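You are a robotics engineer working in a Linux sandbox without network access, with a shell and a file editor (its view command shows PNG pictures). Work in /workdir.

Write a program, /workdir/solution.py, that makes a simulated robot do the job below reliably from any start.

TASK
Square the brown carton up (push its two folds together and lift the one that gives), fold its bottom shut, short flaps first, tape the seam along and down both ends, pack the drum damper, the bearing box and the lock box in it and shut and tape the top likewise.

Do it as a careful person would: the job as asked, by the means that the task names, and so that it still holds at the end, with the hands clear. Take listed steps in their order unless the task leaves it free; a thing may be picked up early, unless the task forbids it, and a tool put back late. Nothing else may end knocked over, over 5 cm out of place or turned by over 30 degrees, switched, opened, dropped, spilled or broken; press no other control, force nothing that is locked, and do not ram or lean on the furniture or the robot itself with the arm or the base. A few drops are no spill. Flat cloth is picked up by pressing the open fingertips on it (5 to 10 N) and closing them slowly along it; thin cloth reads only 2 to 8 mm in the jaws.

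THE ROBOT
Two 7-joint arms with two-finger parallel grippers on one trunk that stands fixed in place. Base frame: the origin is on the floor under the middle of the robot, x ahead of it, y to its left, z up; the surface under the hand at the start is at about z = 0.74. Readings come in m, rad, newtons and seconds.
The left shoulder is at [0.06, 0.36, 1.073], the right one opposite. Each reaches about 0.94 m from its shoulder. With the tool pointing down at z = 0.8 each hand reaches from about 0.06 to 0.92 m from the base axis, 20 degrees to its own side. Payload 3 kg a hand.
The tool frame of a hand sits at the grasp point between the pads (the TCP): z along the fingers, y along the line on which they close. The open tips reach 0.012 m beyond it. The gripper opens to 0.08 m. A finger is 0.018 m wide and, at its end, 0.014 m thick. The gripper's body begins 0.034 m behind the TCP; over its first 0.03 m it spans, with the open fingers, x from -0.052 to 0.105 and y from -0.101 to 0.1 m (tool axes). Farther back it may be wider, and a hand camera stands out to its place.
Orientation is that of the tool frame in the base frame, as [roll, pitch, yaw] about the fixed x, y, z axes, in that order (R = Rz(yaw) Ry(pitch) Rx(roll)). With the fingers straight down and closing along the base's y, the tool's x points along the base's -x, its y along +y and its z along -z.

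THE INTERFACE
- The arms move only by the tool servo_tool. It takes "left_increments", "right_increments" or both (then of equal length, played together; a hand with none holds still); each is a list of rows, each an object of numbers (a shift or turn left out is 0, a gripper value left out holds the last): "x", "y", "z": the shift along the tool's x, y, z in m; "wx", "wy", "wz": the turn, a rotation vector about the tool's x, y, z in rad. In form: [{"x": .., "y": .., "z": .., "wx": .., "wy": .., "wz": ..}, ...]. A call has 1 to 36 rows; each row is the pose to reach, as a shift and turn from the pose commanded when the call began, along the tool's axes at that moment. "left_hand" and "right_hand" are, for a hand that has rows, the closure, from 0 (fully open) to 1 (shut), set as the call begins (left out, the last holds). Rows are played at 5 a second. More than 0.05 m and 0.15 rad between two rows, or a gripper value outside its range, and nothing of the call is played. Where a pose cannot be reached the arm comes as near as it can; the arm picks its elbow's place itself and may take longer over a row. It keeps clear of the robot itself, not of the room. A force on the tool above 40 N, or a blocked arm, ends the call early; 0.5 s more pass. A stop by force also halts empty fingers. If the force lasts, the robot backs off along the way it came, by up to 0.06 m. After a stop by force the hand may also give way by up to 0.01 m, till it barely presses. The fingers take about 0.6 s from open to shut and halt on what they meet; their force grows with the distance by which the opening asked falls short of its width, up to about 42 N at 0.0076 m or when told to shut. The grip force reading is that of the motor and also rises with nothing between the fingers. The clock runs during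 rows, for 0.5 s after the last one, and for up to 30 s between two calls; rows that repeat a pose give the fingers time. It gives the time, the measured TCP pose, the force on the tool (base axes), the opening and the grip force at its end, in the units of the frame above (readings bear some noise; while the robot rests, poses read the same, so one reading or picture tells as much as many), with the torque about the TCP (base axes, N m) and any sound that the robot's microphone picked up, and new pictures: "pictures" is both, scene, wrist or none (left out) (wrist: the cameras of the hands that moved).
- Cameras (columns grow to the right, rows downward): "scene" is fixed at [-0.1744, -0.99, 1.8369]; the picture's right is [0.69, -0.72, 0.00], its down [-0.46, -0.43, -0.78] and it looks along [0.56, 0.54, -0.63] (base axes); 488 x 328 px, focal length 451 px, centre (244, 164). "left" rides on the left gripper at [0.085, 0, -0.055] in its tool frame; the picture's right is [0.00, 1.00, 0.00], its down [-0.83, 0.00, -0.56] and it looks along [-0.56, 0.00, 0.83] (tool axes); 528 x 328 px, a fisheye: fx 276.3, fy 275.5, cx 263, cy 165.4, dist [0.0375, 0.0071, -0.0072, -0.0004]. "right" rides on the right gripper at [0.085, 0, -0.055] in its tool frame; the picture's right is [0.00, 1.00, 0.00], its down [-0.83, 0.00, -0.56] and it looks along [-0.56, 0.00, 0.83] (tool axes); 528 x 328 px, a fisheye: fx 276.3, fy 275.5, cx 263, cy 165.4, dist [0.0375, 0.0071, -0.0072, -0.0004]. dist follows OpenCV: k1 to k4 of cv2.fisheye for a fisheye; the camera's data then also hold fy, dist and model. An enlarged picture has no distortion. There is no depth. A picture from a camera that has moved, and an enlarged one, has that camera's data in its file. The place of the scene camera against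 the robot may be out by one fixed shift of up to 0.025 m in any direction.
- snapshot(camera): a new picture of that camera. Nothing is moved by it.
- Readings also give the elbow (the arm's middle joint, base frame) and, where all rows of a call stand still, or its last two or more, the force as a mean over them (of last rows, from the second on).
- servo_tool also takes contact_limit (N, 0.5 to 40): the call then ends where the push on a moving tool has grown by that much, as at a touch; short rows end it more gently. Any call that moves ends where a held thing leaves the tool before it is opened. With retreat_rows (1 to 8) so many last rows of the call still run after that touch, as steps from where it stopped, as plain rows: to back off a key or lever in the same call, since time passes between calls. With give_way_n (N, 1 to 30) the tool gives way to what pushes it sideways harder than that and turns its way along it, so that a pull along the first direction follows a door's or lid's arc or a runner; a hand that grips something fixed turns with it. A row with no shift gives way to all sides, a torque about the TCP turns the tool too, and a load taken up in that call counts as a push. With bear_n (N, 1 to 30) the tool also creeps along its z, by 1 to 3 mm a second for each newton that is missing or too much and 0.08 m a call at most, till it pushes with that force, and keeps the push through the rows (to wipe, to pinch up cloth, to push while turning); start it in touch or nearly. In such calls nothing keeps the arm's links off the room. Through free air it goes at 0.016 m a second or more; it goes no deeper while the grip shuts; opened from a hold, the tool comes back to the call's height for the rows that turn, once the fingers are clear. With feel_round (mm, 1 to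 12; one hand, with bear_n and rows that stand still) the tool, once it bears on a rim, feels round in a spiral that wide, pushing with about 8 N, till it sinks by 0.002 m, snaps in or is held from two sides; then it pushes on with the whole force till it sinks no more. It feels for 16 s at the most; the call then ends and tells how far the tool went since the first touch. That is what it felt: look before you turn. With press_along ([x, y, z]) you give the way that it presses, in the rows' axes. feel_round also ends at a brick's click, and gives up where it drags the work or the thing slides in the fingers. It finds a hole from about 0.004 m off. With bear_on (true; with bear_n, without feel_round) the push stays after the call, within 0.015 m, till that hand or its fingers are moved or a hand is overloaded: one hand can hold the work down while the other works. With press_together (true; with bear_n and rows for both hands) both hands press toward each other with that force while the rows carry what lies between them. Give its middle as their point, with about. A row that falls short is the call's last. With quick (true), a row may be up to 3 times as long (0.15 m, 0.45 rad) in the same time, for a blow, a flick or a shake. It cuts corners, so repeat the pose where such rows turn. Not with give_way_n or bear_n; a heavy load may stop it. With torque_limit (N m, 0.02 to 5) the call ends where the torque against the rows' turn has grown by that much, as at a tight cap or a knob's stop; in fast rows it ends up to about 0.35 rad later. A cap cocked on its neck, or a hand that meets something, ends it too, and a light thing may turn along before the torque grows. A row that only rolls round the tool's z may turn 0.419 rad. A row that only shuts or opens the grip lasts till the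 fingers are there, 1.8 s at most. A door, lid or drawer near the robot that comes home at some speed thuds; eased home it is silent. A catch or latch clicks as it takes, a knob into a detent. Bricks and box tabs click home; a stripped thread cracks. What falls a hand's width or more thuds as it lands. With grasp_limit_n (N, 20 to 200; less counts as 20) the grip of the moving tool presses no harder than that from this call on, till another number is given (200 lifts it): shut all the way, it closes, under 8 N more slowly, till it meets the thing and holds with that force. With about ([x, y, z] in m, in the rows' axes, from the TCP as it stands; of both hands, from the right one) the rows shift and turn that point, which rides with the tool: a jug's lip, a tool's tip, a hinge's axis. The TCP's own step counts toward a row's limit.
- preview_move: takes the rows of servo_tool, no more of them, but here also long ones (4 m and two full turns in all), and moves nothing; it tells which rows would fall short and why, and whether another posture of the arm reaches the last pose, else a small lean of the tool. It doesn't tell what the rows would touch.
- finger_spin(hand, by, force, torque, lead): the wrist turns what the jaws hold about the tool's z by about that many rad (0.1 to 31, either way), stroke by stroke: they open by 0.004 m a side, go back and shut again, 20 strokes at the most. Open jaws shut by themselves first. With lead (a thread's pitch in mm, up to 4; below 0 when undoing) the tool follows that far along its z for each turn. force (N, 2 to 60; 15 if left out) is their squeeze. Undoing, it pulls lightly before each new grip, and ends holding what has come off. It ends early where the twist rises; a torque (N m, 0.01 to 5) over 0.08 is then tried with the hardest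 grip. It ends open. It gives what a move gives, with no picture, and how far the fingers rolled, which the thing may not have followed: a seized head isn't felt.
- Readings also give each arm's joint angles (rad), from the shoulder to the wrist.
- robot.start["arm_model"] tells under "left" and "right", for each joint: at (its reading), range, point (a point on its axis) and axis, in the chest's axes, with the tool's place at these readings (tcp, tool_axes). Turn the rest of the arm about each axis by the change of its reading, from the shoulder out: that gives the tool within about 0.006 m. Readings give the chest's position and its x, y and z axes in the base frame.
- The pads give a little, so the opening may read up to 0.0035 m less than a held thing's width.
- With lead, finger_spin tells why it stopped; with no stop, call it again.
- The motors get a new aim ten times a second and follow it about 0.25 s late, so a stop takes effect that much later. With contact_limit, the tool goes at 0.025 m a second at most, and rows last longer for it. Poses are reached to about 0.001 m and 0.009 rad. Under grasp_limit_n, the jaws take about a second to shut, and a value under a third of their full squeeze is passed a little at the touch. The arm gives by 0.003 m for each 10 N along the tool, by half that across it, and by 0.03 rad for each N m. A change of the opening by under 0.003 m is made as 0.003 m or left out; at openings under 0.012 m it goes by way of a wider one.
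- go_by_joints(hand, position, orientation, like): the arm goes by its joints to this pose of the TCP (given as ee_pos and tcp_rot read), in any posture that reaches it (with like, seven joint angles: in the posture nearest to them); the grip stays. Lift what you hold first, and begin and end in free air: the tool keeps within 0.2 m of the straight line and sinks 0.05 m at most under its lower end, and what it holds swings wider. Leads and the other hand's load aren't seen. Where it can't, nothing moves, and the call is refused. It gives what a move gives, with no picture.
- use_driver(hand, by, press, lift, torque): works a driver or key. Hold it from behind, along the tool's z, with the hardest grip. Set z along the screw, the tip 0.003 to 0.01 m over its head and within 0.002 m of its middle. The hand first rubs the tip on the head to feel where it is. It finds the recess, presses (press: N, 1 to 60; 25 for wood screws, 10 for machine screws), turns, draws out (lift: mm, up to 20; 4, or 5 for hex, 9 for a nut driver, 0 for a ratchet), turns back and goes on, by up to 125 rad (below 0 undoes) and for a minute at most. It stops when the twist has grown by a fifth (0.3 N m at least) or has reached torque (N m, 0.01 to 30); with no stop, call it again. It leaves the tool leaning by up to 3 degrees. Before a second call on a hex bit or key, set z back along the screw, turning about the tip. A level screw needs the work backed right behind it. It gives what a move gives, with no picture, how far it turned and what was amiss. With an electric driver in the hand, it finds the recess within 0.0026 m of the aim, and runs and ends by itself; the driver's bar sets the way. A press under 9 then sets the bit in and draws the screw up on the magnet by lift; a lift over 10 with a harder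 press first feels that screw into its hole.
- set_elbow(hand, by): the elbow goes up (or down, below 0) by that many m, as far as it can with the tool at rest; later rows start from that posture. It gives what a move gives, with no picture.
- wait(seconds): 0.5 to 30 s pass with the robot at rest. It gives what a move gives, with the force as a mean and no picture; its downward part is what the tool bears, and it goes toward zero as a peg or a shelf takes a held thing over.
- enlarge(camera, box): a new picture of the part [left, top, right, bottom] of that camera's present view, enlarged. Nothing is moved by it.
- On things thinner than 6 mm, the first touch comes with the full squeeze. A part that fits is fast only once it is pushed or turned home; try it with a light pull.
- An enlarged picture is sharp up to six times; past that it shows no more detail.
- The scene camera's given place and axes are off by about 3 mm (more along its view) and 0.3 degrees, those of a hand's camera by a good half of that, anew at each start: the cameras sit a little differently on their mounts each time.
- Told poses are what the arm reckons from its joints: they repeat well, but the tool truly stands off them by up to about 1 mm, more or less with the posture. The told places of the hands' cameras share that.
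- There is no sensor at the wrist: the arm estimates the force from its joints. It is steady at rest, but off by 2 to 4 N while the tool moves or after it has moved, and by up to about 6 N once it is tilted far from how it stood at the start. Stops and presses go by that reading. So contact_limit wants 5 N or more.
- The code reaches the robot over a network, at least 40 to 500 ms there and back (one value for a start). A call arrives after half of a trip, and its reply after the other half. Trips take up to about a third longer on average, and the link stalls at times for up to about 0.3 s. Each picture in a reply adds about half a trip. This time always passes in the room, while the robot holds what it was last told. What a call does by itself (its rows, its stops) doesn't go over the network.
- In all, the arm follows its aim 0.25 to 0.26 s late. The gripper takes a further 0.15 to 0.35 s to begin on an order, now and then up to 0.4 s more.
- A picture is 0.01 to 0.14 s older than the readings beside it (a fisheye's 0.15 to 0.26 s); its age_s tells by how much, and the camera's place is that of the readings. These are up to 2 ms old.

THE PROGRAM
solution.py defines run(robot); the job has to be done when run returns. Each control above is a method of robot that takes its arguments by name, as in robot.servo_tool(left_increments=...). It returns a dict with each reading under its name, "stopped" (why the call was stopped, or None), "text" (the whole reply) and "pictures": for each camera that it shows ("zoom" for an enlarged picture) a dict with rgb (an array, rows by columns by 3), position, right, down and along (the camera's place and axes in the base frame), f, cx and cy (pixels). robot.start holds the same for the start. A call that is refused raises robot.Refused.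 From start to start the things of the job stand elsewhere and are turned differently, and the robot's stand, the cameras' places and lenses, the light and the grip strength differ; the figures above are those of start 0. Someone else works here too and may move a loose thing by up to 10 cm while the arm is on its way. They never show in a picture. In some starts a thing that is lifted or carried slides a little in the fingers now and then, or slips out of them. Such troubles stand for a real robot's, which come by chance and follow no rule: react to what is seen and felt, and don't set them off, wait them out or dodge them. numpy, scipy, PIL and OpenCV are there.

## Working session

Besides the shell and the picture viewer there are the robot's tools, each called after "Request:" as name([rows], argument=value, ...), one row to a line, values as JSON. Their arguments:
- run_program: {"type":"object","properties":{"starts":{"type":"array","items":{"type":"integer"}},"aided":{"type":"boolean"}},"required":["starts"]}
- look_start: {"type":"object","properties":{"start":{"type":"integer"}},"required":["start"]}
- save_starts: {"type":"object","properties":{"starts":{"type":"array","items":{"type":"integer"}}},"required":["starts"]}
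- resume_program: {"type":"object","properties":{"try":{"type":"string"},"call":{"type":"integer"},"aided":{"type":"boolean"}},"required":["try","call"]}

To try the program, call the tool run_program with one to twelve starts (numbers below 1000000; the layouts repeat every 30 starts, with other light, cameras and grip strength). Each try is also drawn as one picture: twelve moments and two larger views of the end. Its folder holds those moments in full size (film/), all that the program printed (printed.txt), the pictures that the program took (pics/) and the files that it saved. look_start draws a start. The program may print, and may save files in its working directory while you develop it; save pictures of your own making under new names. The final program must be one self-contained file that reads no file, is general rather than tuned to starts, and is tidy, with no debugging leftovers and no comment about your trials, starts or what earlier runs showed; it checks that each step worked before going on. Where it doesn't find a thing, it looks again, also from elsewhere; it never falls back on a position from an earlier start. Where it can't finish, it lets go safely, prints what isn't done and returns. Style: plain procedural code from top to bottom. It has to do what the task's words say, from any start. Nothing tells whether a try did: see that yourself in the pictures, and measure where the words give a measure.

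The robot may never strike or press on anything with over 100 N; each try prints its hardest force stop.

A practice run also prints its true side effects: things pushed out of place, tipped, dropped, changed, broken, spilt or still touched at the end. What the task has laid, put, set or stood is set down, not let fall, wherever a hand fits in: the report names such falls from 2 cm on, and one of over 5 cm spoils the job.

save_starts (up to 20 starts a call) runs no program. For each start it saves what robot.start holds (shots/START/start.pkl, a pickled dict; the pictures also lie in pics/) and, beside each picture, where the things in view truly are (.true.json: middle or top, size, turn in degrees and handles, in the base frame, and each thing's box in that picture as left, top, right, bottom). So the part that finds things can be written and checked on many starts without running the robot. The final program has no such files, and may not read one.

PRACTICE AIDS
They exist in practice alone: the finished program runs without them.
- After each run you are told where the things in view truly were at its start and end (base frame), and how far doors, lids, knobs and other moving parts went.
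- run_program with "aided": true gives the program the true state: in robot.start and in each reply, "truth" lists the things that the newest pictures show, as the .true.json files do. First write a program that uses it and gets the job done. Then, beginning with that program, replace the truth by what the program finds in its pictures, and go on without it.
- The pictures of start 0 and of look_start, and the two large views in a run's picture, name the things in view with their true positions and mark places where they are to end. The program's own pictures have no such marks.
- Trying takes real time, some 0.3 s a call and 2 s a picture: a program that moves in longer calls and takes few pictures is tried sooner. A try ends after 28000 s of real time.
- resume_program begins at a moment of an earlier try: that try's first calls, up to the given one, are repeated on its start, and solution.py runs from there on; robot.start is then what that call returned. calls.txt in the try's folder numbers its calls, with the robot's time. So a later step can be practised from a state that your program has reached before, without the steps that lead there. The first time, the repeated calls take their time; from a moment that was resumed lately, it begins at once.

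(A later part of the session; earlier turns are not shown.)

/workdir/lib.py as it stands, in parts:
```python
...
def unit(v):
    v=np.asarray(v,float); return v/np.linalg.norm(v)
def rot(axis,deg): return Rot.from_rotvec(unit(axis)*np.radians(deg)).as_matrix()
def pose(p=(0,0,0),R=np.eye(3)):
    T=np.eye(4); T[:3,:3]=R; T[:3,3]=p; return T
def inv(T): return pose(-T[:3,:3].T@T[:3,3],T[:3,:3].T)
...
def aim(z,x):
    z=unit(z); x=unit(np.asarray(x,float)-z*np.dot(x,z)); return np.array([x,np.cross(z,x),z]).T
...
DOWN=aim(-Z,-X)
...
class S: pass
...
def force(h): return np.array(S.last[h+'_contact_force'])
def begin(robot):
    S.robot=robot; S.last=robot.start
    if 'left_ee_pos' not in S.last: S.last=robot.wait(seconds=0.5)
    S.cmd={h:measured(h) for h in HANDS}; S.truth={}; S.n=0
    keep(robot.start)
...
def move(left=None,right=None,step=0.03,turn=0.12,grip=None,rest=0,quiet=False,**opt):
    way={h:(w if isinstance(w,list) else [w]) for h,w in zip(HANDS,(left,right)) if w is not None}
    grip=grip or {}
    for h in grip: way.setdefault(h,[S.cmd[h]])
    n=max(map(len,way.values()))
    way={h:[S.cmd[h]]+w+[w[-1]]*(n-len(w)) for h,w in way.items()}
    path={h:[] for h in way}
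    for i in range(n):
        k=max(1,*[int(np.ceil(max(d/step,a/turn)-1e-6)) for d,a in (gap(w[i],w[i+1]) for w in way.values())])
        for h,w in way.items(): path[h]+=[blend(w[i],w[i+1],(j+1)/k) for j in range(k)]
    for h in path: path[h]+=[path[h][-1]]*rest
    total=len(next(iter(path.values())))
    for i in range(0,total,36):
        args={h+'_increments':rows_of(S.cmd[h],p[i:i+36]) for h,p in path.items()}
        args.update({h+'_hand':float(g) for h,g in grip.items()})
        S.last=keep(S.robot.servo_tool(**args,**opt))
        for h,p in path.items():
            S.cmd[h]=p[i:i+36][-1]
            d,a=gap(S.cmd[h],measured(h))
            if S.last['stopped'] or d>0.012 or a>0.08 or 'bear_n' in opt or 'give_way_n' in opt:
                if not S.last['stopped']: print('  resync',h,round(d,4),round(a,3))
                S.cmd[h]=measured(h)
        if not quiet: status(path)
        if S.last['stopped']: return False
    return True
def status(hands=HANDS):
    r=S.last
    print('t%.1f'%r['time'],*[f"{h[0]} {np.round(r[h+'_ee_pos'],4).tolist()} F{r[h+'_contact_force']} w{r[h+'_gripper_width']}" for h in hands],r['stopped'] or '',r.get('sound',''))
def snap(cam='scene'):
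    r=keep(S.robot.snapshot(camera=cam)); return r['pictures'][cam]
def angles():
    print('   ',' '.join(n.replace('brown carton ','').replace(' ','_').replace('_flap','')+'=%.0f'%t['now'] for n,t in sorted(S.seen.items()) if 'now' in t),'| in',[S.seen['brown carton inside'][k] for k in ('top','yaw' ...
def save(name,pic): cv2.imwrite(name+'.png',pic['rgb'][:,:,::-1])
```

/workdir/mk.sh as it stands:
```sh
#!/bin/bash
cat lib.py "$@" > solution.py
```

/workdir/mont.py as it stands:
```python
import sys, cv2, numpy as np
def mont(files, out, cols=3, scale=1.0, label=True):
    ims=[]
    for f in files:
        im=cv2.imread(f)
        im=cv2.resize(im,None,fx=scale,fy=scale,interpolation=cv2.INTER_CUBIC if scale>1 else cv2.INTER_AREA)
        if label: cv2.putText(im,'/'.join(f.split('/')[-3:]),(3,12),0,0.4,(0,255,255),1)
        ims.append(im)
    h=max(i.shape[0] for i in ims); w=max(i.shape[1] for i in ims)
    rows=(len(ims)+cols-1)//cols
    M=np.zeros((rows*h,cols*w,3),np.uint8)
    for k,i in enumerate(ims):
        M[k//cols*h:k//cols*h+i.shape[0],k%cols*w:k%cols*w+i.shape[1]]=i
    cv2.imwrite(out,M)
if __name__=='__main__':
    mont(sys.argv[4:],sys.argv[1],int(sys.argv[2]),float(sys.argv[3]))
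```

```bash
cd /workdir; cat > kin.py <<'E'
import numpy as np, pickle
from lib import *
M=pickle.load(open('/workdir/shots/0/start.pkl','rb'))['arm_model']
CH=np.array([0,0,1.073])
def rv(a,t):
    K=np.array([[0,-a[2],a[1]],[a[2],0,-a[0]],[-a[1],a[0],0]]); return np.eye(3)+np.sin(t)*K+(1-np.cos(t))*K@K
def fk(h,q,full=False):
    m=M[h]; R=np.eye(3); p=np.zeros(3); pts=[]; axs=[]
    for i in range(7):
        a=unit(m['axis'][i]); c=np.array(m['point'][i])
        pts.append(R@c+p+CH); axs.append(R@a)
        Ri=rv(a,q[i]-m['at'][i]); p=p+R@(c-Ri@c); R=R@Ri
    T=pose(R@np.array(m['tcp'])+p+CH,R@np.array(m['tool_axes']).T)
    return (T,np.array(pts),np.array(axs)) if full else T
def ik(h,T,q0,it=100,mid=0.02):
    lo,hi=np.array(M[h]['range']).T; q=np.array(q0,float); c=(lo+hi)/2
    for k in range(it):
        A,P,W=fk(h,q,True)
        e=np.r_[T[:3,3]-A[:3,3],0.3*Rot.from_matrix(T[:3,:3]@A[:3,:3].T).as_rotvec()]
        if np.linalg.norm(e)<2e-4 and k>15: break
        J=np.vstack([np.cross(W,A[:3,3]-P).T,0.3*W.T])
        Jp=J.T@np.linalg.inv(J@J.T+1e-4*np.eye(6))
        g=-((q-c)/((hi-lo)/2))**5*(0.3 if k<it*0.7 else 0)
        d=Jp@e+(np.eye(7)-Jp@J)@g
        d*=min(1,0.3/max(1e-9,abs(d).max()))
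        q=np.clip(q+d,lo,hi)
    return q,np.linalg.norm(e),np.minimum(q-lo,hi-q).min()
def ik_all(h,T,n=20,seed=0):
    rng=np.random.default_rng(seed); lo,hi=np.array(M[h]['range']).T; out=[]
    for i in range(n):
        q0=np.array(M[h]['at']) if i==0 else rng.uniform(lo,hi)*np.array([.5,.6,.5,1,1,1,1])
        q,e,m=ik(h,T,q0)
        if e<1e-3: out.append((m,q))
    return sorted(out,key=lambda a:-a[0])
if __name__=='__main__':
    np.set_printoptions(precision=2,suppress=True,linewidth=200)
    print(fk('left',[0.522, 0.752, -0.031, 1.292, 0.026, 1.096, 2.009]))
    for name,h,p,R in [('gun fwd','right',[0.7,-0.25,1.07],aim(X,Z)),('gun fwd','right',[0.7,0.0,1.07],aim(X,Z)),('gun fwd hi','right',[0.65,-0.25,1.15],aim(X,Z)),
        ('gun fwd cam dn','right',[0.7,-0.25,1.07],aim(X,-Z)),
        ('side','right',[0.7,-0.25,0.85],aim(Y,Z)),('side','left',[0.7,0.0,0.85],aim(-Y,Z)),('side','left',[0.7,0.0,0.85],aim(-Y,X)),('side','left',[0.7,0.0,0.85],aim(-Y,-X))]:
        print(name,h,p)
        for m,q in ik_all(h,pose(p,R),12)[:4]: print('   ',round(m,2),q,fk(h,q,True)[1][3])
E
python3 kin.py; python3 mont.py v/a.png 2 1.5 runs/004_start9/film/11* runs/004_start9/pics/0*_left.png;  ls runs/004_start9/pics/
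```

```text
[[-0.05 -1.    0.    0.71]
 [-1.    0.05 -0.    0.  ]
 [ 0.   -0.   -1.    0.94]
 [ 0.    0.    0.    1.  ]]
gun fwd right [0.7, -0.25, 1.07]
    0.01 [ 0.75  0.14 -0.54  2.26 -2.85  0.81 -0.13] [ 0.17 -0.31  1.38]
    0.01 [ 0.65  0.13 -0.44  2.26 -2.85  0.82 -0.15] [ 0.17 -0.32  1.38]
    0.01 [ 0.63  0.13 -0.42  2.26 -2.85  0.82 -0.15] [ 0.17 -0.32  1.38]
    0.01 [ 0.57  0.12 -0.36  2.26 -2.85  0.82 -0.16] [ 0.17 -0.32  1.38]
gun fwd right [0.7, 0.0, 1.07]
    0.78 [-1.52 -0.85  1.89  1.83 -2.09  0.41 -0.15] [ 0.12 -0.1   1.26]
    0.59 [ 0.92  0.39 -0.33  1.91 -2.27  0.84 -0.51] [ 0.2  -0.22  1.33]
    0.56 [ 0.72  0.38 -0.11  1.92 -2.3   0.9  -0.56] [ 0.21 -0.24  1.34]
    0.55 [ 0.62  0.37  0.    1.93 -2.32  0.92 -0.58] [ 0.22 -0.25  1.34]
gun fwd hi right [0.65, -0.25, 1.15]
    0.11 [ 1.44 -0.42 -1.17  2.4  -2.76  0.81 -0.67] [ 0.12 -0.47  1.37]
    0.1 [-1.61  0.55  1.89  2.41 -2.76  0.85 -0.8 ] [ 0.13 -0.51  1.36]
    0.1 [ 0.98 -0.21 -0.75  2.37 -2.77  0.72 -0.43] [ 0.1  -0.4   1.39]
    0.09 [ 0.79 -0.18 -0.56  2.37 -2.77  0.7  -0.38] [ 0.1  -0.38  1.4 ]
gun fwd cam dn right [0.7, -0.25, 1.07]
    0.01 [ 1.04  0.17 -0.83  2.26 -2.85  0.8  -3.22] [ 0.17 -0.3   1.37]
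    0.01 [ 0.5   0.12 -0.29  2.26 -2.85  0.82 -3.31] [ 0.17 -0.33  1.38]
    0.01 [ 0.26  0.12 -0.05  2.26 -2.85  0.83 -3.33] [ 0.18 -0.33  1.38]
    0.01 [ 1.5   0.47 -1.33  2.23 -2.86  0.71 -2.9 ] [ 0.15 -0.21  1.35]
side right [0.7, -0.25, 0.85]
    0.76 [-0.25  0.97  0.11  1.56  1.37  1.61  0.62] [ 0.36 -0.43  1.19]
    0.75 [-0.02  0.97 -0.19  1.56  1.56  1.77  0.61] [ 0.37 -0.38  1.18]
    0.74 [-0.39  0.99  0.29  1.57  1.25  1.51  0.65] [ 0.35 -0.46  1.18]
side left [0.7, 0.0, 0.85]
    0.73 [0.19 0.99 0.09 1.5  1.72 1.37 0.63] [0.36 0.29 1.18]
    0.69 [-0.01  1.03  0.36  1.5   1.53  1.22  0.62] [0.37 0.34 1.17]
    0.67 [-0.07  1.06  0.44  1.5   1.47  1.17  0.62] [0.37 0.35 1.16]
side left [0.7, 0.0, 0.85]
    0.0 [-0.61  1.69  1.28  1.59  0.29  0.62 -3.65] [0.36 0.47 1.01]
    0.0 [ 1.07  1.5  -1.11  1.59  2.84  2.   -3.65] [0.28 0.12 1.06]
    0.0 [ 1.07  1.51 -1.11  1.59  2.85  2.   -3.65] [0.28 0.12 1.06]
side left [0.7, 0.0, 0.85]
    0.74 [ 0.26  0.99 -0.    1.5   1.78  1.42 -0.94] [0.36 0.28 1.18]
    0.71 [ 0.06  1.01  0.26  1.5   1.6   1.28 -0.95] [0.37 0.32 1.17]
    0.71 [ 0.48  1.02 -0.29  1.51  1.97  1.57 -0.9 ] [0.35 0.24 1.17]
    0.71 [ 0.03  1.02  0.3   1.5   1.58  1.26 -0.95] [0.37 0.33 1.17]
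000_left.json
000_left.png
000_right.json
000_right.png
000_scene.json
000_scene.png
001_left.json
001_left.png
001_right.json
001_right.png
001_scene.json
001_scene.png
002_left.json
002_left.png
002_right.json
002_right.png
002_scene.json
002_scene.png
003_scene.json
003_scene.png
004_scene.json
004_scene.png
005_scene.json
005_scene.png
006_scene.json
006_scene.png
007_scene.json
007_scene.png
008_scene.json
008_scene.png
```

View /workdir/v/a.png

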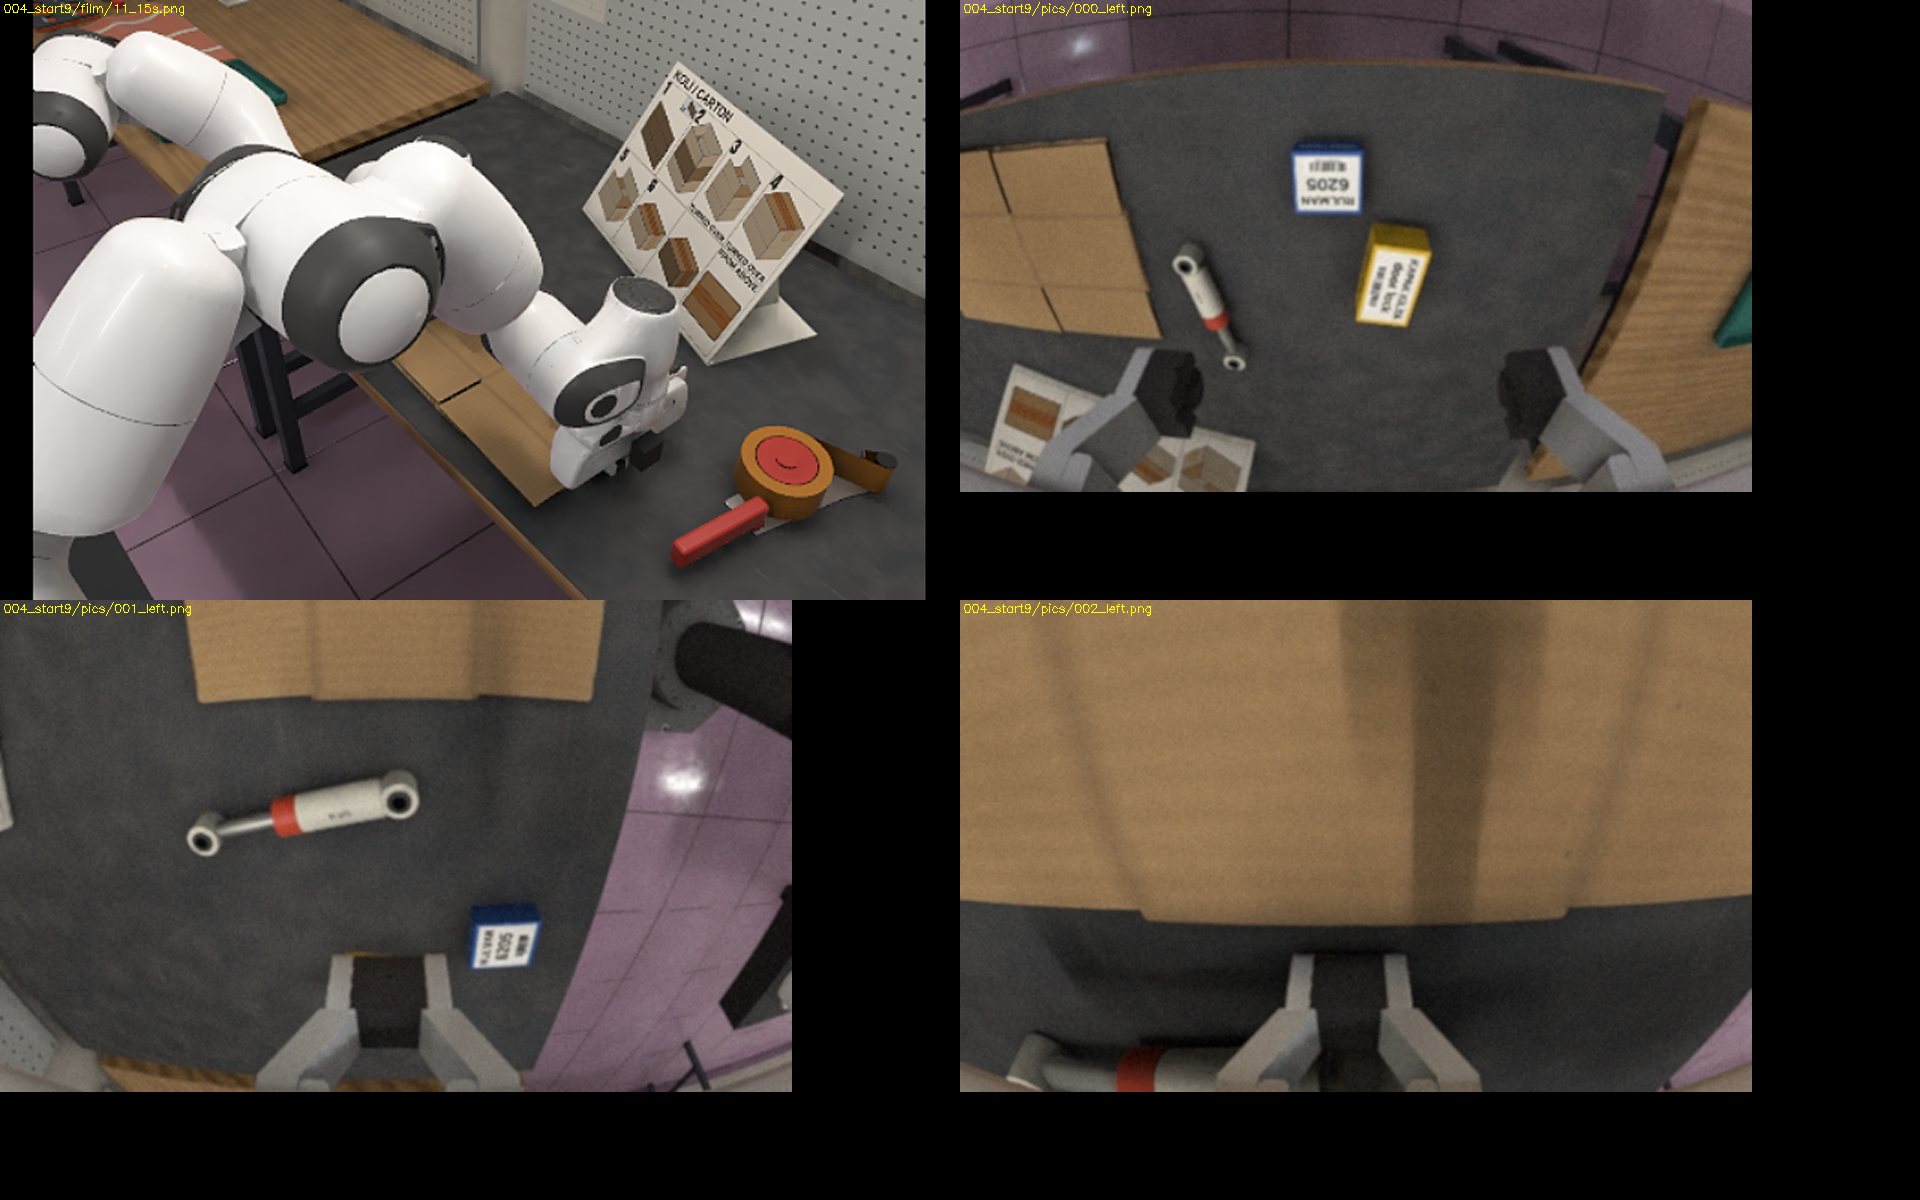

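```bash
cd /workdir; cat >> lib.py <<'E'
CAMR=np.array([[0,1,0],[-.8275,0,-.5614],[-.5614,0,.8275]]).T
CAM=pose([0.085,0,-0.055],CAMR)
def looking(c,tgt,down):
    a=unit(np.array(tgt,float)-c); d=np.array(down,float); d=unit(d-a*(a@d))
    return pose(c,np.array([np.cross(d,a),d,a]).T)@inv(CAM)
E
cat > e2.py <<'E'
def run(robot):
    begin(robot)
    p=np.array([0.6,0.15,1.05])
    move(left=pose(p,DOWN),right=looking(np.array([0.6,-0.30,1.10]),p+[0,0,0.05],-Z+0*X),turn=0.14)
    for yaw,g in ((0,0),(-90,0),(-90,1)):
        move(left=pose(p,rot(Z,yaw)@DOWN),grip={'left':g},rest=5)
        r=robot.enlarge(camera='right',box=[174,55,354,235])
E
./mk.sh e2.py
```

```text
(no output)
```

Request:
run_program(starts=[9])

```text
start 9: the program ran to its end; ended at 14 s after 7 calls; force stops 0; side effects: none; picture: runs/005_start9/film.png
truly, at the start (base frame, m): brown carton middle [0.706, -0.126, 0.742], turned -93.0 degrees; drum damper middle [0.781, 0.052, 0.753], turned 9.0 degrees; brown carton inside top [0.661, -0.124, 0.818], turned -93.0 degrees; bearing box middle [0.628, 0.182, 0.752], turned -91.0 degrees; lock box middle [0.726, 0.237, 0.759], turned -10.0 degrees; brown carton back bottom flap middle [0.61, -0.272, 0.751], turned to 0.0 degrees (shut 90.0, open 0.0); brown carton front bottom flap middle [0.617, -0.122, 0.742], turned to 0.0 degrees (shut 90.0, open 0.0); brown carton back wall middle [0.699, -0.276, 0.751], turned to 178.0 degrees (shut 90.0, open 0.0); brown carton left bottom flap middle [0.622, -0.092, 0.748], turned to 0.0 degrees (shut 90.0, open 0.0); brown carton left wall middle [0.707, -0.096, 0.748], turned to 2.0 degrees (shut 90.0, open 0.0); brown carton back top flap middle [0.788, -0.28,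 0.751], turned to 0.0 degrees (shut 90.0, open 0.0); brown carton front top flap middle [0.794, -0.13, 0.742], turned to 0.0 degrees (shut 90.0, open 0.0); brown carton left top flap middle [0.792, -0.1, 0.748], turned to 0.0 degrees (shut 90.0, open 0.0)
truly, at the end (base frame, m): brown carton middle [0.706, -0.126, 0.742], turned -93.0 degrees; drum damper middle [0.781, 0.052, 0.753], turned 9.0 degrees; brown carton inside top [0.661, -0.124, 0.818], turned -93.0 degrees; bearing box middle [0.628, 0.182, 0.752], turned -91.0 degrees; lock box middle [0.726, 0.237, 0.759], turned -10.0 degrees; brown carton back bottom flap middle [0.61, -0.272, 0.751], turned to 0.0 degrees (shut 90.0, open 0.0); brown carton front bottom flap middle [0.617, -0.122, 0.742], turned to 0.0 degrees (shut 90.0, open 0.0); brown carton back wall middle [0.699, -0.276, 0.751], turned to 178.0 degrees (shut 90.0, open 0.0); brown carton left bottom flap middle [0.622, -0.092, 0.748], turned to 0.0 degrees (shut 90.0, open 0.0); brown carton left wall middle [0.707, -0.096, 0.748], turned to 2.0 degrees (shut 90.0, open 0.0); brown carton back top flap middle [0.788, -0.28, 0.751], turned to 0.0 degrees (shut 90.0, open 0.0); brown carton front top flap middle [0.794, -0.13, 0.742], turned to 0.0 degrees (shut 90.0, open 0.0); brown carton left top flap middle [0.792, -0.1, 0.748], turned to 0.0 degrees (shut 90.0, open 0.0)
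truly, parts that move: brown carton back bottom flap turns from 90 (shut) to 0 (open) degrees: 0 at the start, 0 to 0 on the way, 0 at the end; brown carton front bottom flap turns from 90 (shut) to 0 (open) degrees: 0 at the start, 0 to 0 on the way, 0 at the end; brown carton back wall turns from 90 (shut) to 0 (open) degrees: 178 at the start, 178 to 178 on the way, 178 at the end; brown carton left bottom flap turns from 90 (shut) to 0 (open) degrees: 0 at the start, 0 to 0 on the way, 0 at the end; brown carton left wall turns from 90 (shut) to 0 (open) degrees: 2 at the start, 2 to 2 on the way, 2 at the end; brown carton back top flap turns from 90 (shut) to 0 (open) degrees: 0 at the start, 0 to 0 on the way, 0 at the end; brown carton front top flap turns from 90 (shut) to 0 (open) degrees: 0 at the start, 0 to 0 on the way, 0 at the end; brown carton left top flap turns from 90 (shut) to 0 (open) degrees: 0 at the start, 0 to 0 on the way, 0 at the end
t4.2 l [0.5998, 0.1501, 1.05] F[-0.1, -2.9, 0.3] w0.0801 r [0.5998, -0.2073, 1.0598] F[2.8, 5.1, -3.6] w0.0801  
t6.0 l [0.5999, 0.1504, 1.05] F[-0.1, -2.7, 0.0] w0.0801  
t10.6 l [0.6, 0.1505, 1.0503] F[-1.8, -1.6, -0.4] w0.0801  
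t13.4 l [0.6, 0.1505, 1.0503] F[-1.8, -1.6, -0.4] w0.0
```

```bash
cd /workdir; cat > ov.py <<'E'
import json,glob,sys
from lib import *
def load(f):
    j=json.load(open(f[:-4]+'.json')); j['rgb']=cv2.imread(f)[:,:,::-1].copy(); return j
def project(pic,P):
    d=(np.asarray(P,float)-pic['position'])@np.array([pic['right'],pic['down'],pic['along']]).T
    if pic.get('model')=='fisheye':
        r=np.hypot(d[...,0],d[...,1]); t=np.arctan2(r,d[...,2]); k=pic['dist']
        s=t*(1+k[0]*t**2+k[1]*t**4+k[2]*t**6+k[3]*t**8)/np.maximum(r,1e-9)
    else: s=1/d[...,2]
    return np.stack([pic['cx']+pic['f']*d[...,0]*s,pic['cy']+pic.get('fy',pic['f'])*d[...,1]*s],-1)
def plane(pic,o,u,v,ur,vr,res):
    a=np.arange(*ur,res); b=np.arange(*vr,res)
    P=np.array(o)+a[None,:,None]*np.array(u)+b[:,None,None]*np.array(v)
    m=project(pic,P).astype(np.float32)-0.5
    return cv2.remap(pic['rgb'],m[...,0],m[...,1],cv2.INTER_LINEAR)
def grid(im,ur,vr,res,g=0.02):
    im=im.copy(); o=im.copy()
    for x in np.arange(np.ceil(ur[0]/g),ur[1]/g)*g:
        c=int(round((x-ur[0])/res)); cv2.line(o,(c,0),(c,9999),(255,255,0),1); cv2.putText(im,'%d'%round(x*1000),(c+1,10),0,0.3,(0,255,255))
    for y in np.arange(np.ceil(vr[0]/g),vr[1]/g)*g:
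        c=int(round((y-vr[0])/res)); cv2.line(o,(0,c),(9999,c),(255,255,0),1); cv2.putText(im,'%d'%round(y*1000),(1,c-1),0,0.3,(0,255,255))
    return cv2.addWeighted(im,0.75,o,0.25,0)
E
python3 - <<'E'
from ov import *
fs=sorted(glob.glob('runs/005_start9/pics/*zoom.png'))
out=[]
for f in fs:
    ur=(-0.13,0.13); vr=(-0.16,0.04)
    out.append(grid(plane(load(f),[0.6,0.1505,1.05],-X,-Z,ur,vr,0.0005),ur,vr,0.0005))
cv2.imwrite('v/a.png',np.hstack(out)[:,:,::-1])
E
```

```text
(no output)
```

View /workdir/v/a.png

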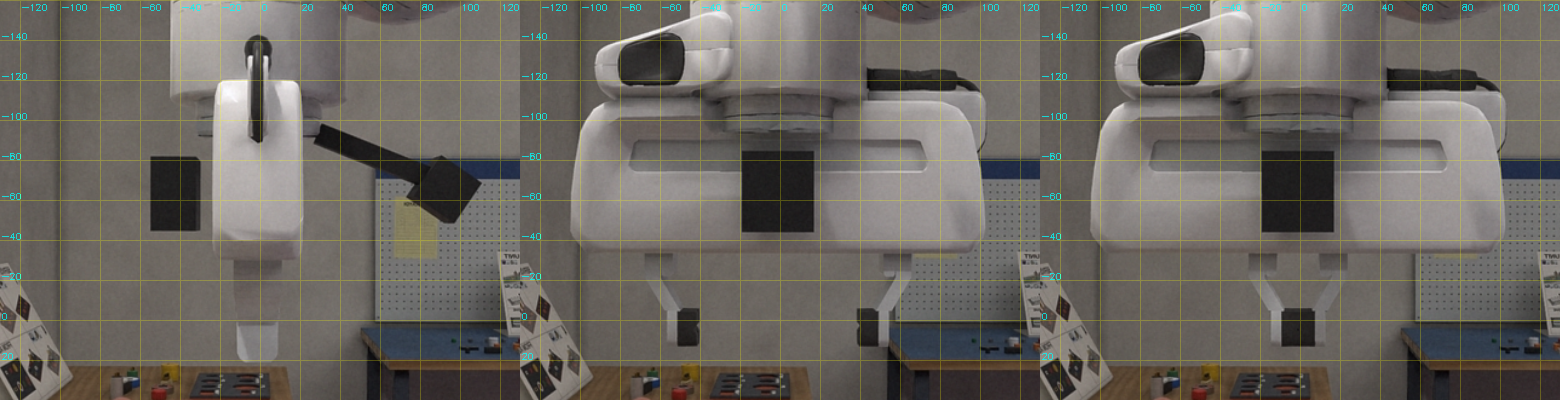

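```bash
cd /workdir
cat > e1.py <<'E'
L,W=0.21,0.15
def run(robot):
    begin(robot)
    c=S.truth['brown carton']; yaw=c['yaw']+90
    F=pose([*c['centre'][:2],0.74],rot(Z,yaw))@pose([0,-0.075,0])
    def P(s,y,z,tilt=0):
        R=rot(X,-s*tilt)@rot(Z,-90*s)@DOWN
        return F@pose([0,s*y,z],R)@pose([0.009,0,-0.006])
    move(left=P(1,0.2,0.15),right=P(-1,0.2,0.15),grip={'left':0.5,'right':0.5})
    move(left=P(1,0.19,0.008),right=P(-1,0.19,0.008),step=0.02)
    move(left=P(1,0.177,0.008),right=P(-1,0.177,0.008),step=0.004,rest=2,pictures='scene')
    angles()
    def both(th,pre,f=1):
        t=np.radians(th); d=np.sqrt(L*L+W*W+2*L*W*np.cos(t)); h=L*W*np.sin(t)/d
        tl=np.clip((th-40)*0.6,0,40)
        return dict(left=P(1,d/2-pre,0.008+h*f,tl),right=P(-1,d/2-pre,0.008+h,tl))
    for th,pre,f in ((5,.003,0),(10,.003,0),(20,.003,0.3),(30,.002,0.7),(45,0.001,1),(60,0,1),(75,0,1),(90,0,1),(105,0,1),(120,0,1),(110,0,1),(100,0,1),(90,0,1),(75,0,1),(60,0,1)):
        move(**both(th,pre,f),step=0.008,turn=0.06,rest=2,pictures='scene')
        print(th,end=''); angles()
E
./mk.sh e1.py
```

```text
(no output)
```

Request:
run_program(starts=[5], aided=true)

```text
start 5: the program ran to its end; ended at 33 s after 18 calls; force stops 0; side effects: none; picture: runs/006_start5/film.png
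truly, at the start (base frame, m): brown carton middle [0.701, -0.161, 0.742], turned -85.0 degrees; drum damper middle [0.727, 0.02, 0.753], turned -15.0 degrees; brown carton inside top [0.656, -0.165, 0.818], turned -85.0 degrees; bearing box middle [0.594, 0.164, 0.752], turned -100.0 degrees; lock box middle [0.716, 0.246, 0.759], turned 17.0 degrees; brown carton back bottom flap middle [0.625, -0.318, 0.751], turned to 0.0 degrees (shut 90.0, open 0.0); brown carton front bottom flap middle [0.612, -0.169, 0.742], turned to 0.0 degrees (shut 90.0, open 0.0); brown carton left bottom flap middle [0.614, -0.139, 0.748], turned to 0.0 degrees (shut 90.0, open 0.0); brown carton back wall middle [0.714, -0.311, 0.751], turned to 178.0 degrees (shut 90.0, open 0.0); brown carton left wall middle [0.698, -0.131, 0.748], turned to 2.0 degrees (shut 90.0, open 0.0); brown carton back top flap middle [0.802, -0.303, 0.751], turned to 0.0 degrees (shut 90.0, open 0.0); brown carton left top flap middle [0.783, -0.124, 0.748], turned to 0.0 degrees (shut 90.0, open 0.0); brown carton front top flap middle [0.789, -0.154, 0.742], turned to 0.0 degrees (shut 90.0, open 0.0)
truly, at the end (base frame, m): brown carton middle [0.702, -0.169, 0.742], turned -85.0 degrees; drum damper middle [0.727, 0.02, 0.753], turned -15.0 degrees; brown carton inside top [0.657, -0.173, 0.818], turned -85.0 degrees; bearing box middle [0.594, 0.164, 0.752], turned -100.0 degrees; lock box middle [0.716, 0.246, 0.759], turned 17.0 degrees; brown carton left wall middle [0.696, -0.102, 0.809], turned to 58.3 degrees (shut 90.0, open 0.0); brown carton right wall middle [0.715, -0.314, 0.807], turned to 58.3 degrees (shut 90.0, open 0.0); brown carton left top flap middle [0.78, -0.094, 0.809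], turned to 0.0 degrees (shut 90.0, open 0.0); brown carton left bottom flap middle [0.611, -0.109, 0.809], turned to 0.0 degrees (shut 90.0, open 0.0); brown carton right bottom flap middle [0.63, -0.322, 0.806], turned to -0.0 degrees (shut 90.0, open 0.0); brown carton right top flap middle [0.8, -0.306, 0.806], turned to -0.0 degrees (shut 90.0, open 0.0); red tape gun middle [0.77, -0.514, 0.769], turned 23.0 degrees; brown carton back wall middle [0.709, -0.247, 0.873], turned to 121.7 degrees (shut 90.0, open 0.0); brown carton front top flap middle [0.79, -0.161, 0.742], turned to 0.1 degrees (shut 90.0, open 0.0); brown carton front bottom flap middle [0.613, -0.177, 0.742], turned to 0.1 degrees (shut 90.0, open 0.0); brown carton back bottom flap middle [0.62, -0.255, 0.873], turned to 0.0 degrees (shut 90.0, open 0.0)
truly, parts that move: brown carton back bottom flap turns from 90 (shut) to 0 (open) degrees: 0 at the start, 0 to 0 on the way, 0 at the end; brown carton front bottom flap turns from 90 (shut) to 0 (open) degrees: 0 at the start, 0 to 0.1 on the way, 0.1 at the end; brown carton left bottom flap turns from 90 (shut) to 0 (open) degrees: 0 at the start, 0 to 0 on the way, 0 at the end; brown carton back wall turns from 90 (shut) to 0 (open) degrees: 178 at the start, 56.6 to 178 on the way, 121.7 at the end; brown carton left wall turns from 90 (shut) to 0 (open) degrees: 2 at the start, 2 to 123.4 on the way, 58.3 at the end; brown carton back top flap turns from 90 (shut) to 0 (open) degrees: 0 at the start, 0 to 0 on the way, 0 at the end; brown carton left top flap turns from 90 (shut) to 0 (open) degrees: 0 at the start, 0 to 0 on the way, 0 at the end; brown carton front top flap turns from 90 (shut) to 0 (open) degrees: 0 at the start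, 0 to 0.1 on the way, 0.1 at the end
.2] w0.0401  
90    back_bottom=0 back_top=0 back_wall=90 front_bottom=-0 front_top=0 left_bottom=0 left_top=0 left_wall=90 right_bottom=-0 right_top=-0 | in [[0.663, -0.242, 0.873], -85.0] [[0.705, -0.198, 0.808], -85.0, 31]
t22.8 l [0.6968, -0.113, 0.8827] F[-0.3, 1.1, -2.7] w0.0401 r [0.7179, -0.356, 0.88] F[-0.3, -2.8, -0.6] w0.0401  
105    back_bottom=0 back_top=0 back_wall=76 front_bottom=-0 front_top=0 left_bottom=0 left_top=0 left_wall=104 right_bottom=-0 right_top=-0 | in [[0.664, -0.259, 0.894], -85.0] [[0.706, -0.219, 0.827], -85.0, 29]
t24.6 l [0.699, -0.1301, 0.8927] F[-0.6, 2.8, -1.2] w0.0401 r [0.7156, -0.3387, 0.8894] F[1.3, -5.6, -1.0] w0.0401  
120    back_bottom=0 back_top=0 back_wall=57 front_bottom=-0 front_top=-0 left_bottom=0 left_top=0 left_wall=123 right_bottom=-0 right_top=-0 | in [[0.666, -0.278, 0.899], -85.0] [[0.707, -0.234, 0.833], -85.0, 32]
t26.1 l [0.6971, -0.1187, 0.8863] F[-0.1, 0.3, -2.3] w0.0401 r [0.7171, -0.3495, 0.8837] F[-0.2, 1.1, 0.4] w0.0401  
110    back_bottom=0 back_top=0 back_wall=65 front_bottom=-0 front_top=-0 left_bottom=0 left_top=0 left_wall=115 right_bottom=-0 | in [[0.665, -0.266, 0.868], -85.0] [[0.705, -0.211, 0.811], -85.0, 42]
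t27.6 l [0.6966, -0.1072, 0.879] F[-0.4, -0.7, -2.6] w0.0401 r [0.7178, -0.3615, 0.8767] F[1.3, -0.9, 0.4] w0.0401  
100    back_bottom=0 back_top=0 back_wall=76 front_bottom=-0 front_top=-0 left_bottom=0 left_top=0 left_wall=104 right_bottom=-0 right_top=-0 | in [[0.665, -0.254, 0.867], -85.0] [[0.705, -0.202, 0.807], -85.0, 39]
t29.1 l [0.6952, -0.0962, 0.8705] F[-0.8, -0.8, -2.4] w0.0401 r [0.7189, -0.3728, 0.8685] F[1.5, -1.2, 0.3] w0.0401  
90    back_bottom=0 back_top=0 back_wall=87 front_bottom=-0 front_top=-0 left_bottom=0 left_top=0 left_wall=93 right_bottom=-0 right_top=-0 | in [[0.664, -0.243, 0.865], -85.0] [[0.704, -0.195, 0.802], -85.0, 35]
t30.9 l [0.6941, -0.0811, 0.8556] F[-0.8, -0.6, -2.5] w0.0401 r [0.7204, -0.3868, 0.854] F[0.5, 0.3, 0.2] w0.0401  
75    back_bottom=0 back_top=0 back_wall=102 front_bottom=-0 front_top=-0 left_bottom=0 left_top=0 left_wall=78 right_bottom=-0 | in [[0.662, -0.227, 0.86], -85.0] [[0.703, -0.185, 0.793], -85.0, 29]
t32.6 l [0.6936, -0.0701, 0.8386] F[-2.0, -0.1, -2.1] w0.0401 r [0.7211, -0.3985, 0.8366] F[0.0, 0.5, 1.9] w0.0401  
60    back_bottom=0 back_top=0 back_wall=122 front_bottom=0 front_top=0 left_bottom=0 left_top=0 left_wall=58 right_bottom=-0 | in [[0.657, -0.173, 0.818], -85.0] [[0.702, -0.169, 0.742], -85.0, 0]
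```

```bash
cd /workdir; sed -e 's/[a-z]*_bottom=-*0 //g; s/[a-z]*_top=-*0 //g' runs/006_start5/printed.txt | head -22; python3 mont.py v/a.png 3 0.8 runs/006_start5/pics/0{04,08,11,13,17,18}_scene.png
```

```text
t3.4 l [0.6888, -0.0262, 0.8958] F[-2.0, 0.6, 0.1] w0.0401 r [0.7257, -0.4434, 0.8963] F[2.2, 0.6, -0.2] w0.0401  
t5.7 l [0.69, -0.0375, 0.7554] F[-1.7, -0.5, 0.4] w0.0401 r [0.7261, -0.433, 0.7557] F[-0.6, 2.4, 6.4] w0.0401  
t7.5 l [0.6913, -0.0474, 0.7538] F[-3.8, 7.2, 0.8] w0.0399 r [0.7243, -0.4231, 0.7546] F[2.0, -5.0, 1.8] w0.0401  
    back_wall=178 left_wall=2 | in [[0.657, -0.164, 0.819], -85.0] [[0.701, -0.16, 0.742], -85.0, 0]
t8.9 l [0.6914, -0.0477, 0.7538] F[-3.2, 7.2, 0.8] w0.0399 r [0.7235, -0.4234, 0.7607] F[0.4, -4.7, 0.2] w0.0401  
5    back_wall=178 left_wall=2 | in [[0.657, -0.163, 0.82], -85.0] [[0.701, -0.161, 0.744], -85.0, 1]
t10.2 l [0.6915, -0.0478, 0.7538] F[-3.3, 7.8, 0.9] w0.0401 r [0.7234, -0.423, 0.7681] F[0.6, -5.2, -0.4] w0.0401  
10    back_wall=178 left_wall=2 | in [[0.657, -0.161, 0.823], -85.0] [[0.701, -0.161, 0.746], -85.0, 2]
t11.7 l [0.6914, -0.048, 0.7608] F[-2.7, 9.8, -1.4] w0.0401 r [0.7234, -0.4229, 0.7839] F[2.3, -8.6, 1.6] w0.0401  
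20    back_wall=178 left_wall=2 | in [[0.656, -0.16, 0.832], -85.0] [[0.701, -0.161, 0.755], -85.0, 4]
t13.4 l [0.6927, -0.0486, 0.7834] F[-3.6, 14.3, -2.6] w0.0401 r [0.7235, -0.4238, 0.7989] F[2.0, -14.2, 0.5] w0.0401  
30    back_wall=178 left_wall=2 | in [[0.657, -0.162, 0.852], -85.0] [[0.702, -0.161, 0.776], -85.0, 2]
  resync left 0.0139 0.024
  resync right 0.0145 0.019
t15.6 l [0.6946, -0.0481, 0.817] F[-4.6, 27.5, -1.7] w0.0401 r [0.7233, -0.4245, 0.8205] F[3.8, -26.9, 0.6] w0.0401  
45    back_wall=178 left_wall=2 | in [[0.659, -0.164, 0.883], -86.0] [[0.704, -0.161, 0.806], -86.0, 1]
  resync right 0.0122 0.016
t17.5 l [0.6917, -0.078, 0.8446] F[-2.4, 10.1, 2.6] w0.0399 r [0.7224, -0.3898, 0.8415] F[1.9, -6.1, 2.8] w0.0401  
60    back_wall=107 left_wall=73 | in [[0.661, -0.221, 0.857], -84.0] [[0.702, -0.183, 0.788], -84.0, 26]
  resync left 0.0134 0.026
t19.2 l [0.6915, -0.0942, 0.8605] F[-1.1, 0.9, -1.7] w0.0401 r [0.7194, -0.387, 0.8539] F[0.3, -1.6, -1.4] w0.0401  
75    back_wall=98 left_wall=82 | in [[0.661, -0.239, 0.867], -85.0] [[0.702, -0.197, 0.8], -85.0, 30]
```

View /workdir/v/a.png

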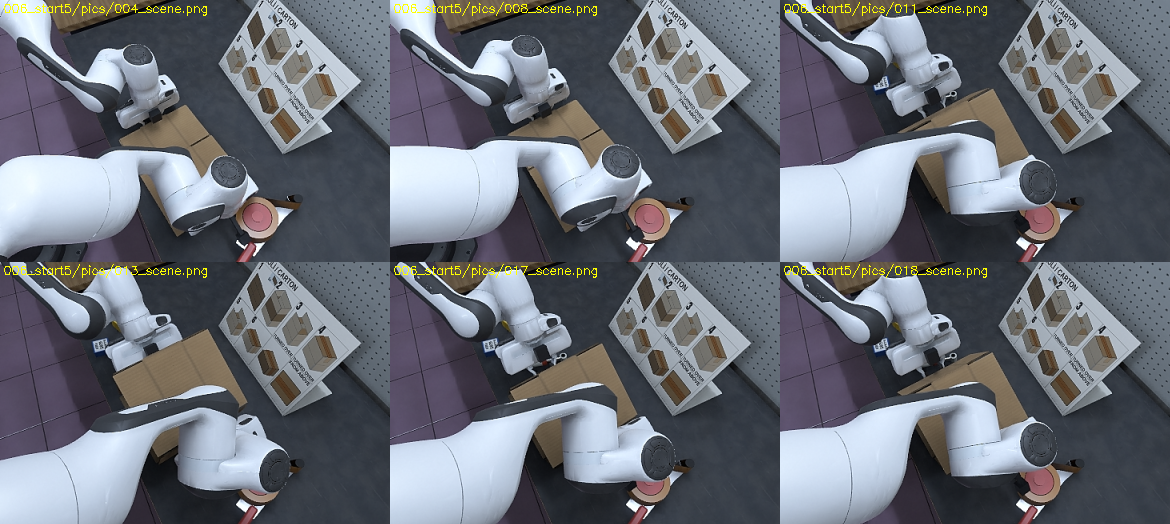

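```bash
cd /workdir; python3 - <<'E'
s=open('lib.py').read()
s=s.replace("d>0.012 or a>0.08 or","d>0.005+0.0006*np.linalg.norm(force(h)) or a>0.08 or")
s=s.replace("        if not quiet: status(path)\n","        if not quiet: status(path)\n        extra=[l for l in S.last['text'].split('\\n') if not l.startswith(('time','left_','right_','chest','left joints','right joints'))]\n        if extra and not quiet: print('   #',extra)\n")
s=s.replace("for n,t in sorted(S.seen.items()) if 'now' in t)","for n,t in sorted(S.seen.items()) if 'now' in t and abs(t['now'])>0.5)")
open('lib.py','w').write(s)
E
cat > e1.py <<'E'
L,W=0.21,0.15
def run(robot):
    begin(robot)
    c=S.truth['brown carton']; yaw=c['yaw']+90
    F=pose([*c['centre'][:2],0.74],rot(Z,yaw))@pose([0,-0.075,0])
    def P(s,y,z,tilt=0):
        R=rot(X,-s*tilt)@rot(Z,-90*s)@DOWN
        return F@pose([0,s*y,z],R)@pose([0.008,0,-0.012])
    move(left=P(1,0.2,0.15),right=P(-1,0.2,0.15),grip={'left':0.5,'right':0.5},quiet=True)
    for tl,zl,tr,zr,lift in ((8,.0035,8,.0085,0.012),(8,.003,0,.002,0.012),(8,.003,8,.003,0.012),(8,.0035,8,.0085,0.0),(8,.005,8,.0075,0.012),(14,.0045,14,.0045,0.012)):
        print('variant',tl,zl,tr,zr,lift)
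        move(left=P(1,0.19,0.02,tl),right=P(-1,0.19,0.02,tr),step=0.02,quiet=True)
        move(left=P(1,0.186,zl,tl),right=P(-1,0.186,zr,tr),step=0.006,rest=2,quiet=True)
        f0=force('left')-force('right')
        move(left=P(1,0.178,zl,tl),right=P(-1,0.178,zr,tr),step=0.004,rest=1,quiet=True)
        out=[]
        for pre in (0.002,0.004,0.006,0.008,0.010):
            move(left=P(1,0.18-pre,zl,tl),right=P(-1,0.18-pre,zr+lift*min(2,pre/0.003),tr),step=0.004,rest=2,quiet=True)
            f=(force('left')-force('right')-f0)[1]/2; out.append(round(f,1))
            if len(out)>1 and f<out[-2]: break
        snap(); print(out,end=''); angles()
        move(left=P(1,0.186,zl,tl),right=P(-1,0.186,zr,tr),step=0.004,rest=2,quiet=True)
E
./mk.sh e1.py
```

```text
(no output)
```

Request:
run_program(starts=[5], aided=true)

```text
start 5: the program ran to its end; ended at 88 s after 61 calls; force stops 0; side effects: wj gun is still touched; picture: runs/007_start5/film.png
truly, at the start (base frame, m): brown carton middle [0.701, -0.161, 0.742], turned -85.0 degrees; drum damper middle [0.727, 0.02, 0.753], turned -15.0 degrees; brown carton inside top [0.656, -0.165, 0.818], turned -85.0 degrees; bearing box middle [0.594, 0.164, 0.752], turned -100.0 degrees; lock box middle [0.716, 0.246, 0.759], turned 17.0 degrees; brown carton back bottom flap middle [0.625, -0.318, 0.751], turned to 0.0 degrees (shut 90.0, open 0.0); brown carton front bottom flap middle [0.612, -0.169, 0.742], turned to 0.0 degrees (shut 90.0, open 0.0); brown carton left bottom flap middle [0.614, -0.139, 0.748], turned to 0.0 degrees (shut 90.0, open 0.0); brown carton back wall middle [0.714, -0.311, 0.751], turned to 178.0 degrees (shut 90.0, open 0.0); brown carton left wall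 middle [0.698, -0.131, 0.748], turned to 2.0 degrees (shut 90.0, open 0.0); brown carton back top flap middle [0.802, -0.303, 0.751], turned to 0.0 degrees (shut 90.0, open 0.0); brown carton left top flap middle [0.783, -0.124, 0.748], turned to 0.0 degrees (shut 90.0, open 0.0); brown carton front top flap middle [0.789, -0.154, 0.742], turned to 0.0 degrees (shut 90.0, open 0.0)
truly, at the end (base frame, m): brown carton middle [0.699, -0.161, 0.742], turned -85.0 degrees; drum damper middle [0.727, 0.02, 0.753], turned -15.0 degrees; brown carton inside top [0.655, -0.165, 0.818], turned -85.0 degrees; bearing box middle [0.594, 0.164, 0.752], turned -100.0 degrees; lock box middle [0.716, 0.246, 0.759], turned 17.0 degrees; brown carton left wall middle [0.697, -0.131, 0.748], turned to 2.0 degrees (shut 90.0, open 0.0); brown carton right wall middle [0.715, -0.341, 0.744], turned to 2.0 degrees (shut 90.0, open 0.0); red tape gun middle [0.775, -0.528, 0.769], turned 19.0 degrees; brown carton back wall middle [0.712, -0.31, 0.751], turned to 178.0 degrees (shut 90.0, open 0.0); brown carton right top flap middle [0.799, -0.333, 0.744], turned to -0.0 degrees (shut 90.0, open 0.0); brown carton left top flap middle [0.781, -0.124, 0.748], turned to 0.0 degrees (shut 90.0, open 0.0); brown carton left bottom flap middle [0.612, -0.138, 0.748], turned to 0.0 degrees (shut 90.0, open 0.0); brown carton right bottom flap middle [0.63, -0.348, 0.744], turned to -0.0 degrees (shut 90.0, open 0.0); brown carton back top flap middle [0.801, -0.303, 0.751], turned to 0.0 degrees (shut 90.0, open 0.0); brown carton front top flap middle [0.788, -0.154, 0.742], turned to 0.0 degrees (shut 90.0, open 0.0); brown carton front bottom flap middle [0.611, -0.169, 0.742], turned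 to 0.0 degrees (shut 90.0, open 0.0)
truly, parts that move: brown carton back bottom flap turns from 90 (shut) to 0 (open) degrees: 0 at the start, 0 to 0 on the way, 0 at the end; brown carton front bottom flap turns from 90 (shut) to 0 (open) degrees: 0 at the start, 0 to 0 on the way, 0 at the end; brown carton left bottom flap turns from 90 (shut) to 0 (open) degrees: 0 at the start, 0 to 0 on the way, 0 at the end; brown carton back wall turns from 90 (shut) to 0 (open) degrees: 178 at the start, 168.4 to 178 on the way, 178 at the end; brown carton left wall turns from 90 (shut) to 0 (open) degrees: 2 at the start, 2 to 11.6 on the way, 2 at the end; brown carton back top flap turns from 90 (shut) to 0 (open) degrees: 0 at the start, 0 to 0 on the way, 0 at the end; brown carton left top flap turns from 90 (shut) to 0 (open) degrees: 0 at the start, 0 to 0 on the way, 0 at the end; brown carton front top flap turns from 90 (shut) to 0 (open) degrees: 0 at the start, 0 to 0 on the way, 0 at the end
variant 8 0.0035 8 0.0085 0.012
[np.float64(4.3), np.float64(8.2), np.float64(11.2), np.float64(14.2), np.float64(17.2)]    back_wall=168 left_wall=12 | in [[0.658, -0.167, 0.818], -85.0] [[0.702, -0.163, 0.742], -85.0, 0]
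variant 8 0.003 0 0.002 0.012
[np.float64(7.4), np.float64(9.6), np.float64(13.9), np.float64(18.0), np.float64(20.8)]    back_wall=168 left_wall=12 | in [[0.657, -0.166, 0.819], -85.0] [[0.702, -0.162, 0.742], -85.0, 0]
variant 8 0.003 8 0.003 0.012
[np.float64(6.8), np.float64(11.2), np.float64(15.4), np.float64(17.2), np.float64(21.1)]    back_wall=178 left_wall=2 | in [[0.656, -0.161, 0.825], -85.0] [[0.701, -0.162, 0.749], -85.0, 4]
variant 8 0.0035 8 0.0085 0.0
[np.float64(6.3), np.float64(10.0), np.float64(13.5), np.float64(18.2), np.float64(21.0)]    back_wall=178 left_wall=2 | in [[0.657, -0.166, 0.818], -85.0] [[0.701, -0.162, 0.742], -85.0, 0]
variant 8 0.005 8 0.0075 0.012
[np.float64(6.3), np.float64(9.2), np.float64(13.4), np.float64(15.4), np.float64(18.6)]    back_wall=168 left_wall=12 | in [[0.657, -0.167, 0.818], -85.0] [[0.701, -0.163, 0.742], -85.0, 0]
variant 14 0.0045 14 0.0045 0.012
[np.float64(7.2), np.float64(9.3), np.float64(13.4), np.float64(16.5), np.float64(19.1)]    back_wall=178 left_wall=2 | in [[0.656, -0.16, 0.826], -85.0] [[0.701, -0.162, 0.749], -85.0, 4]
```

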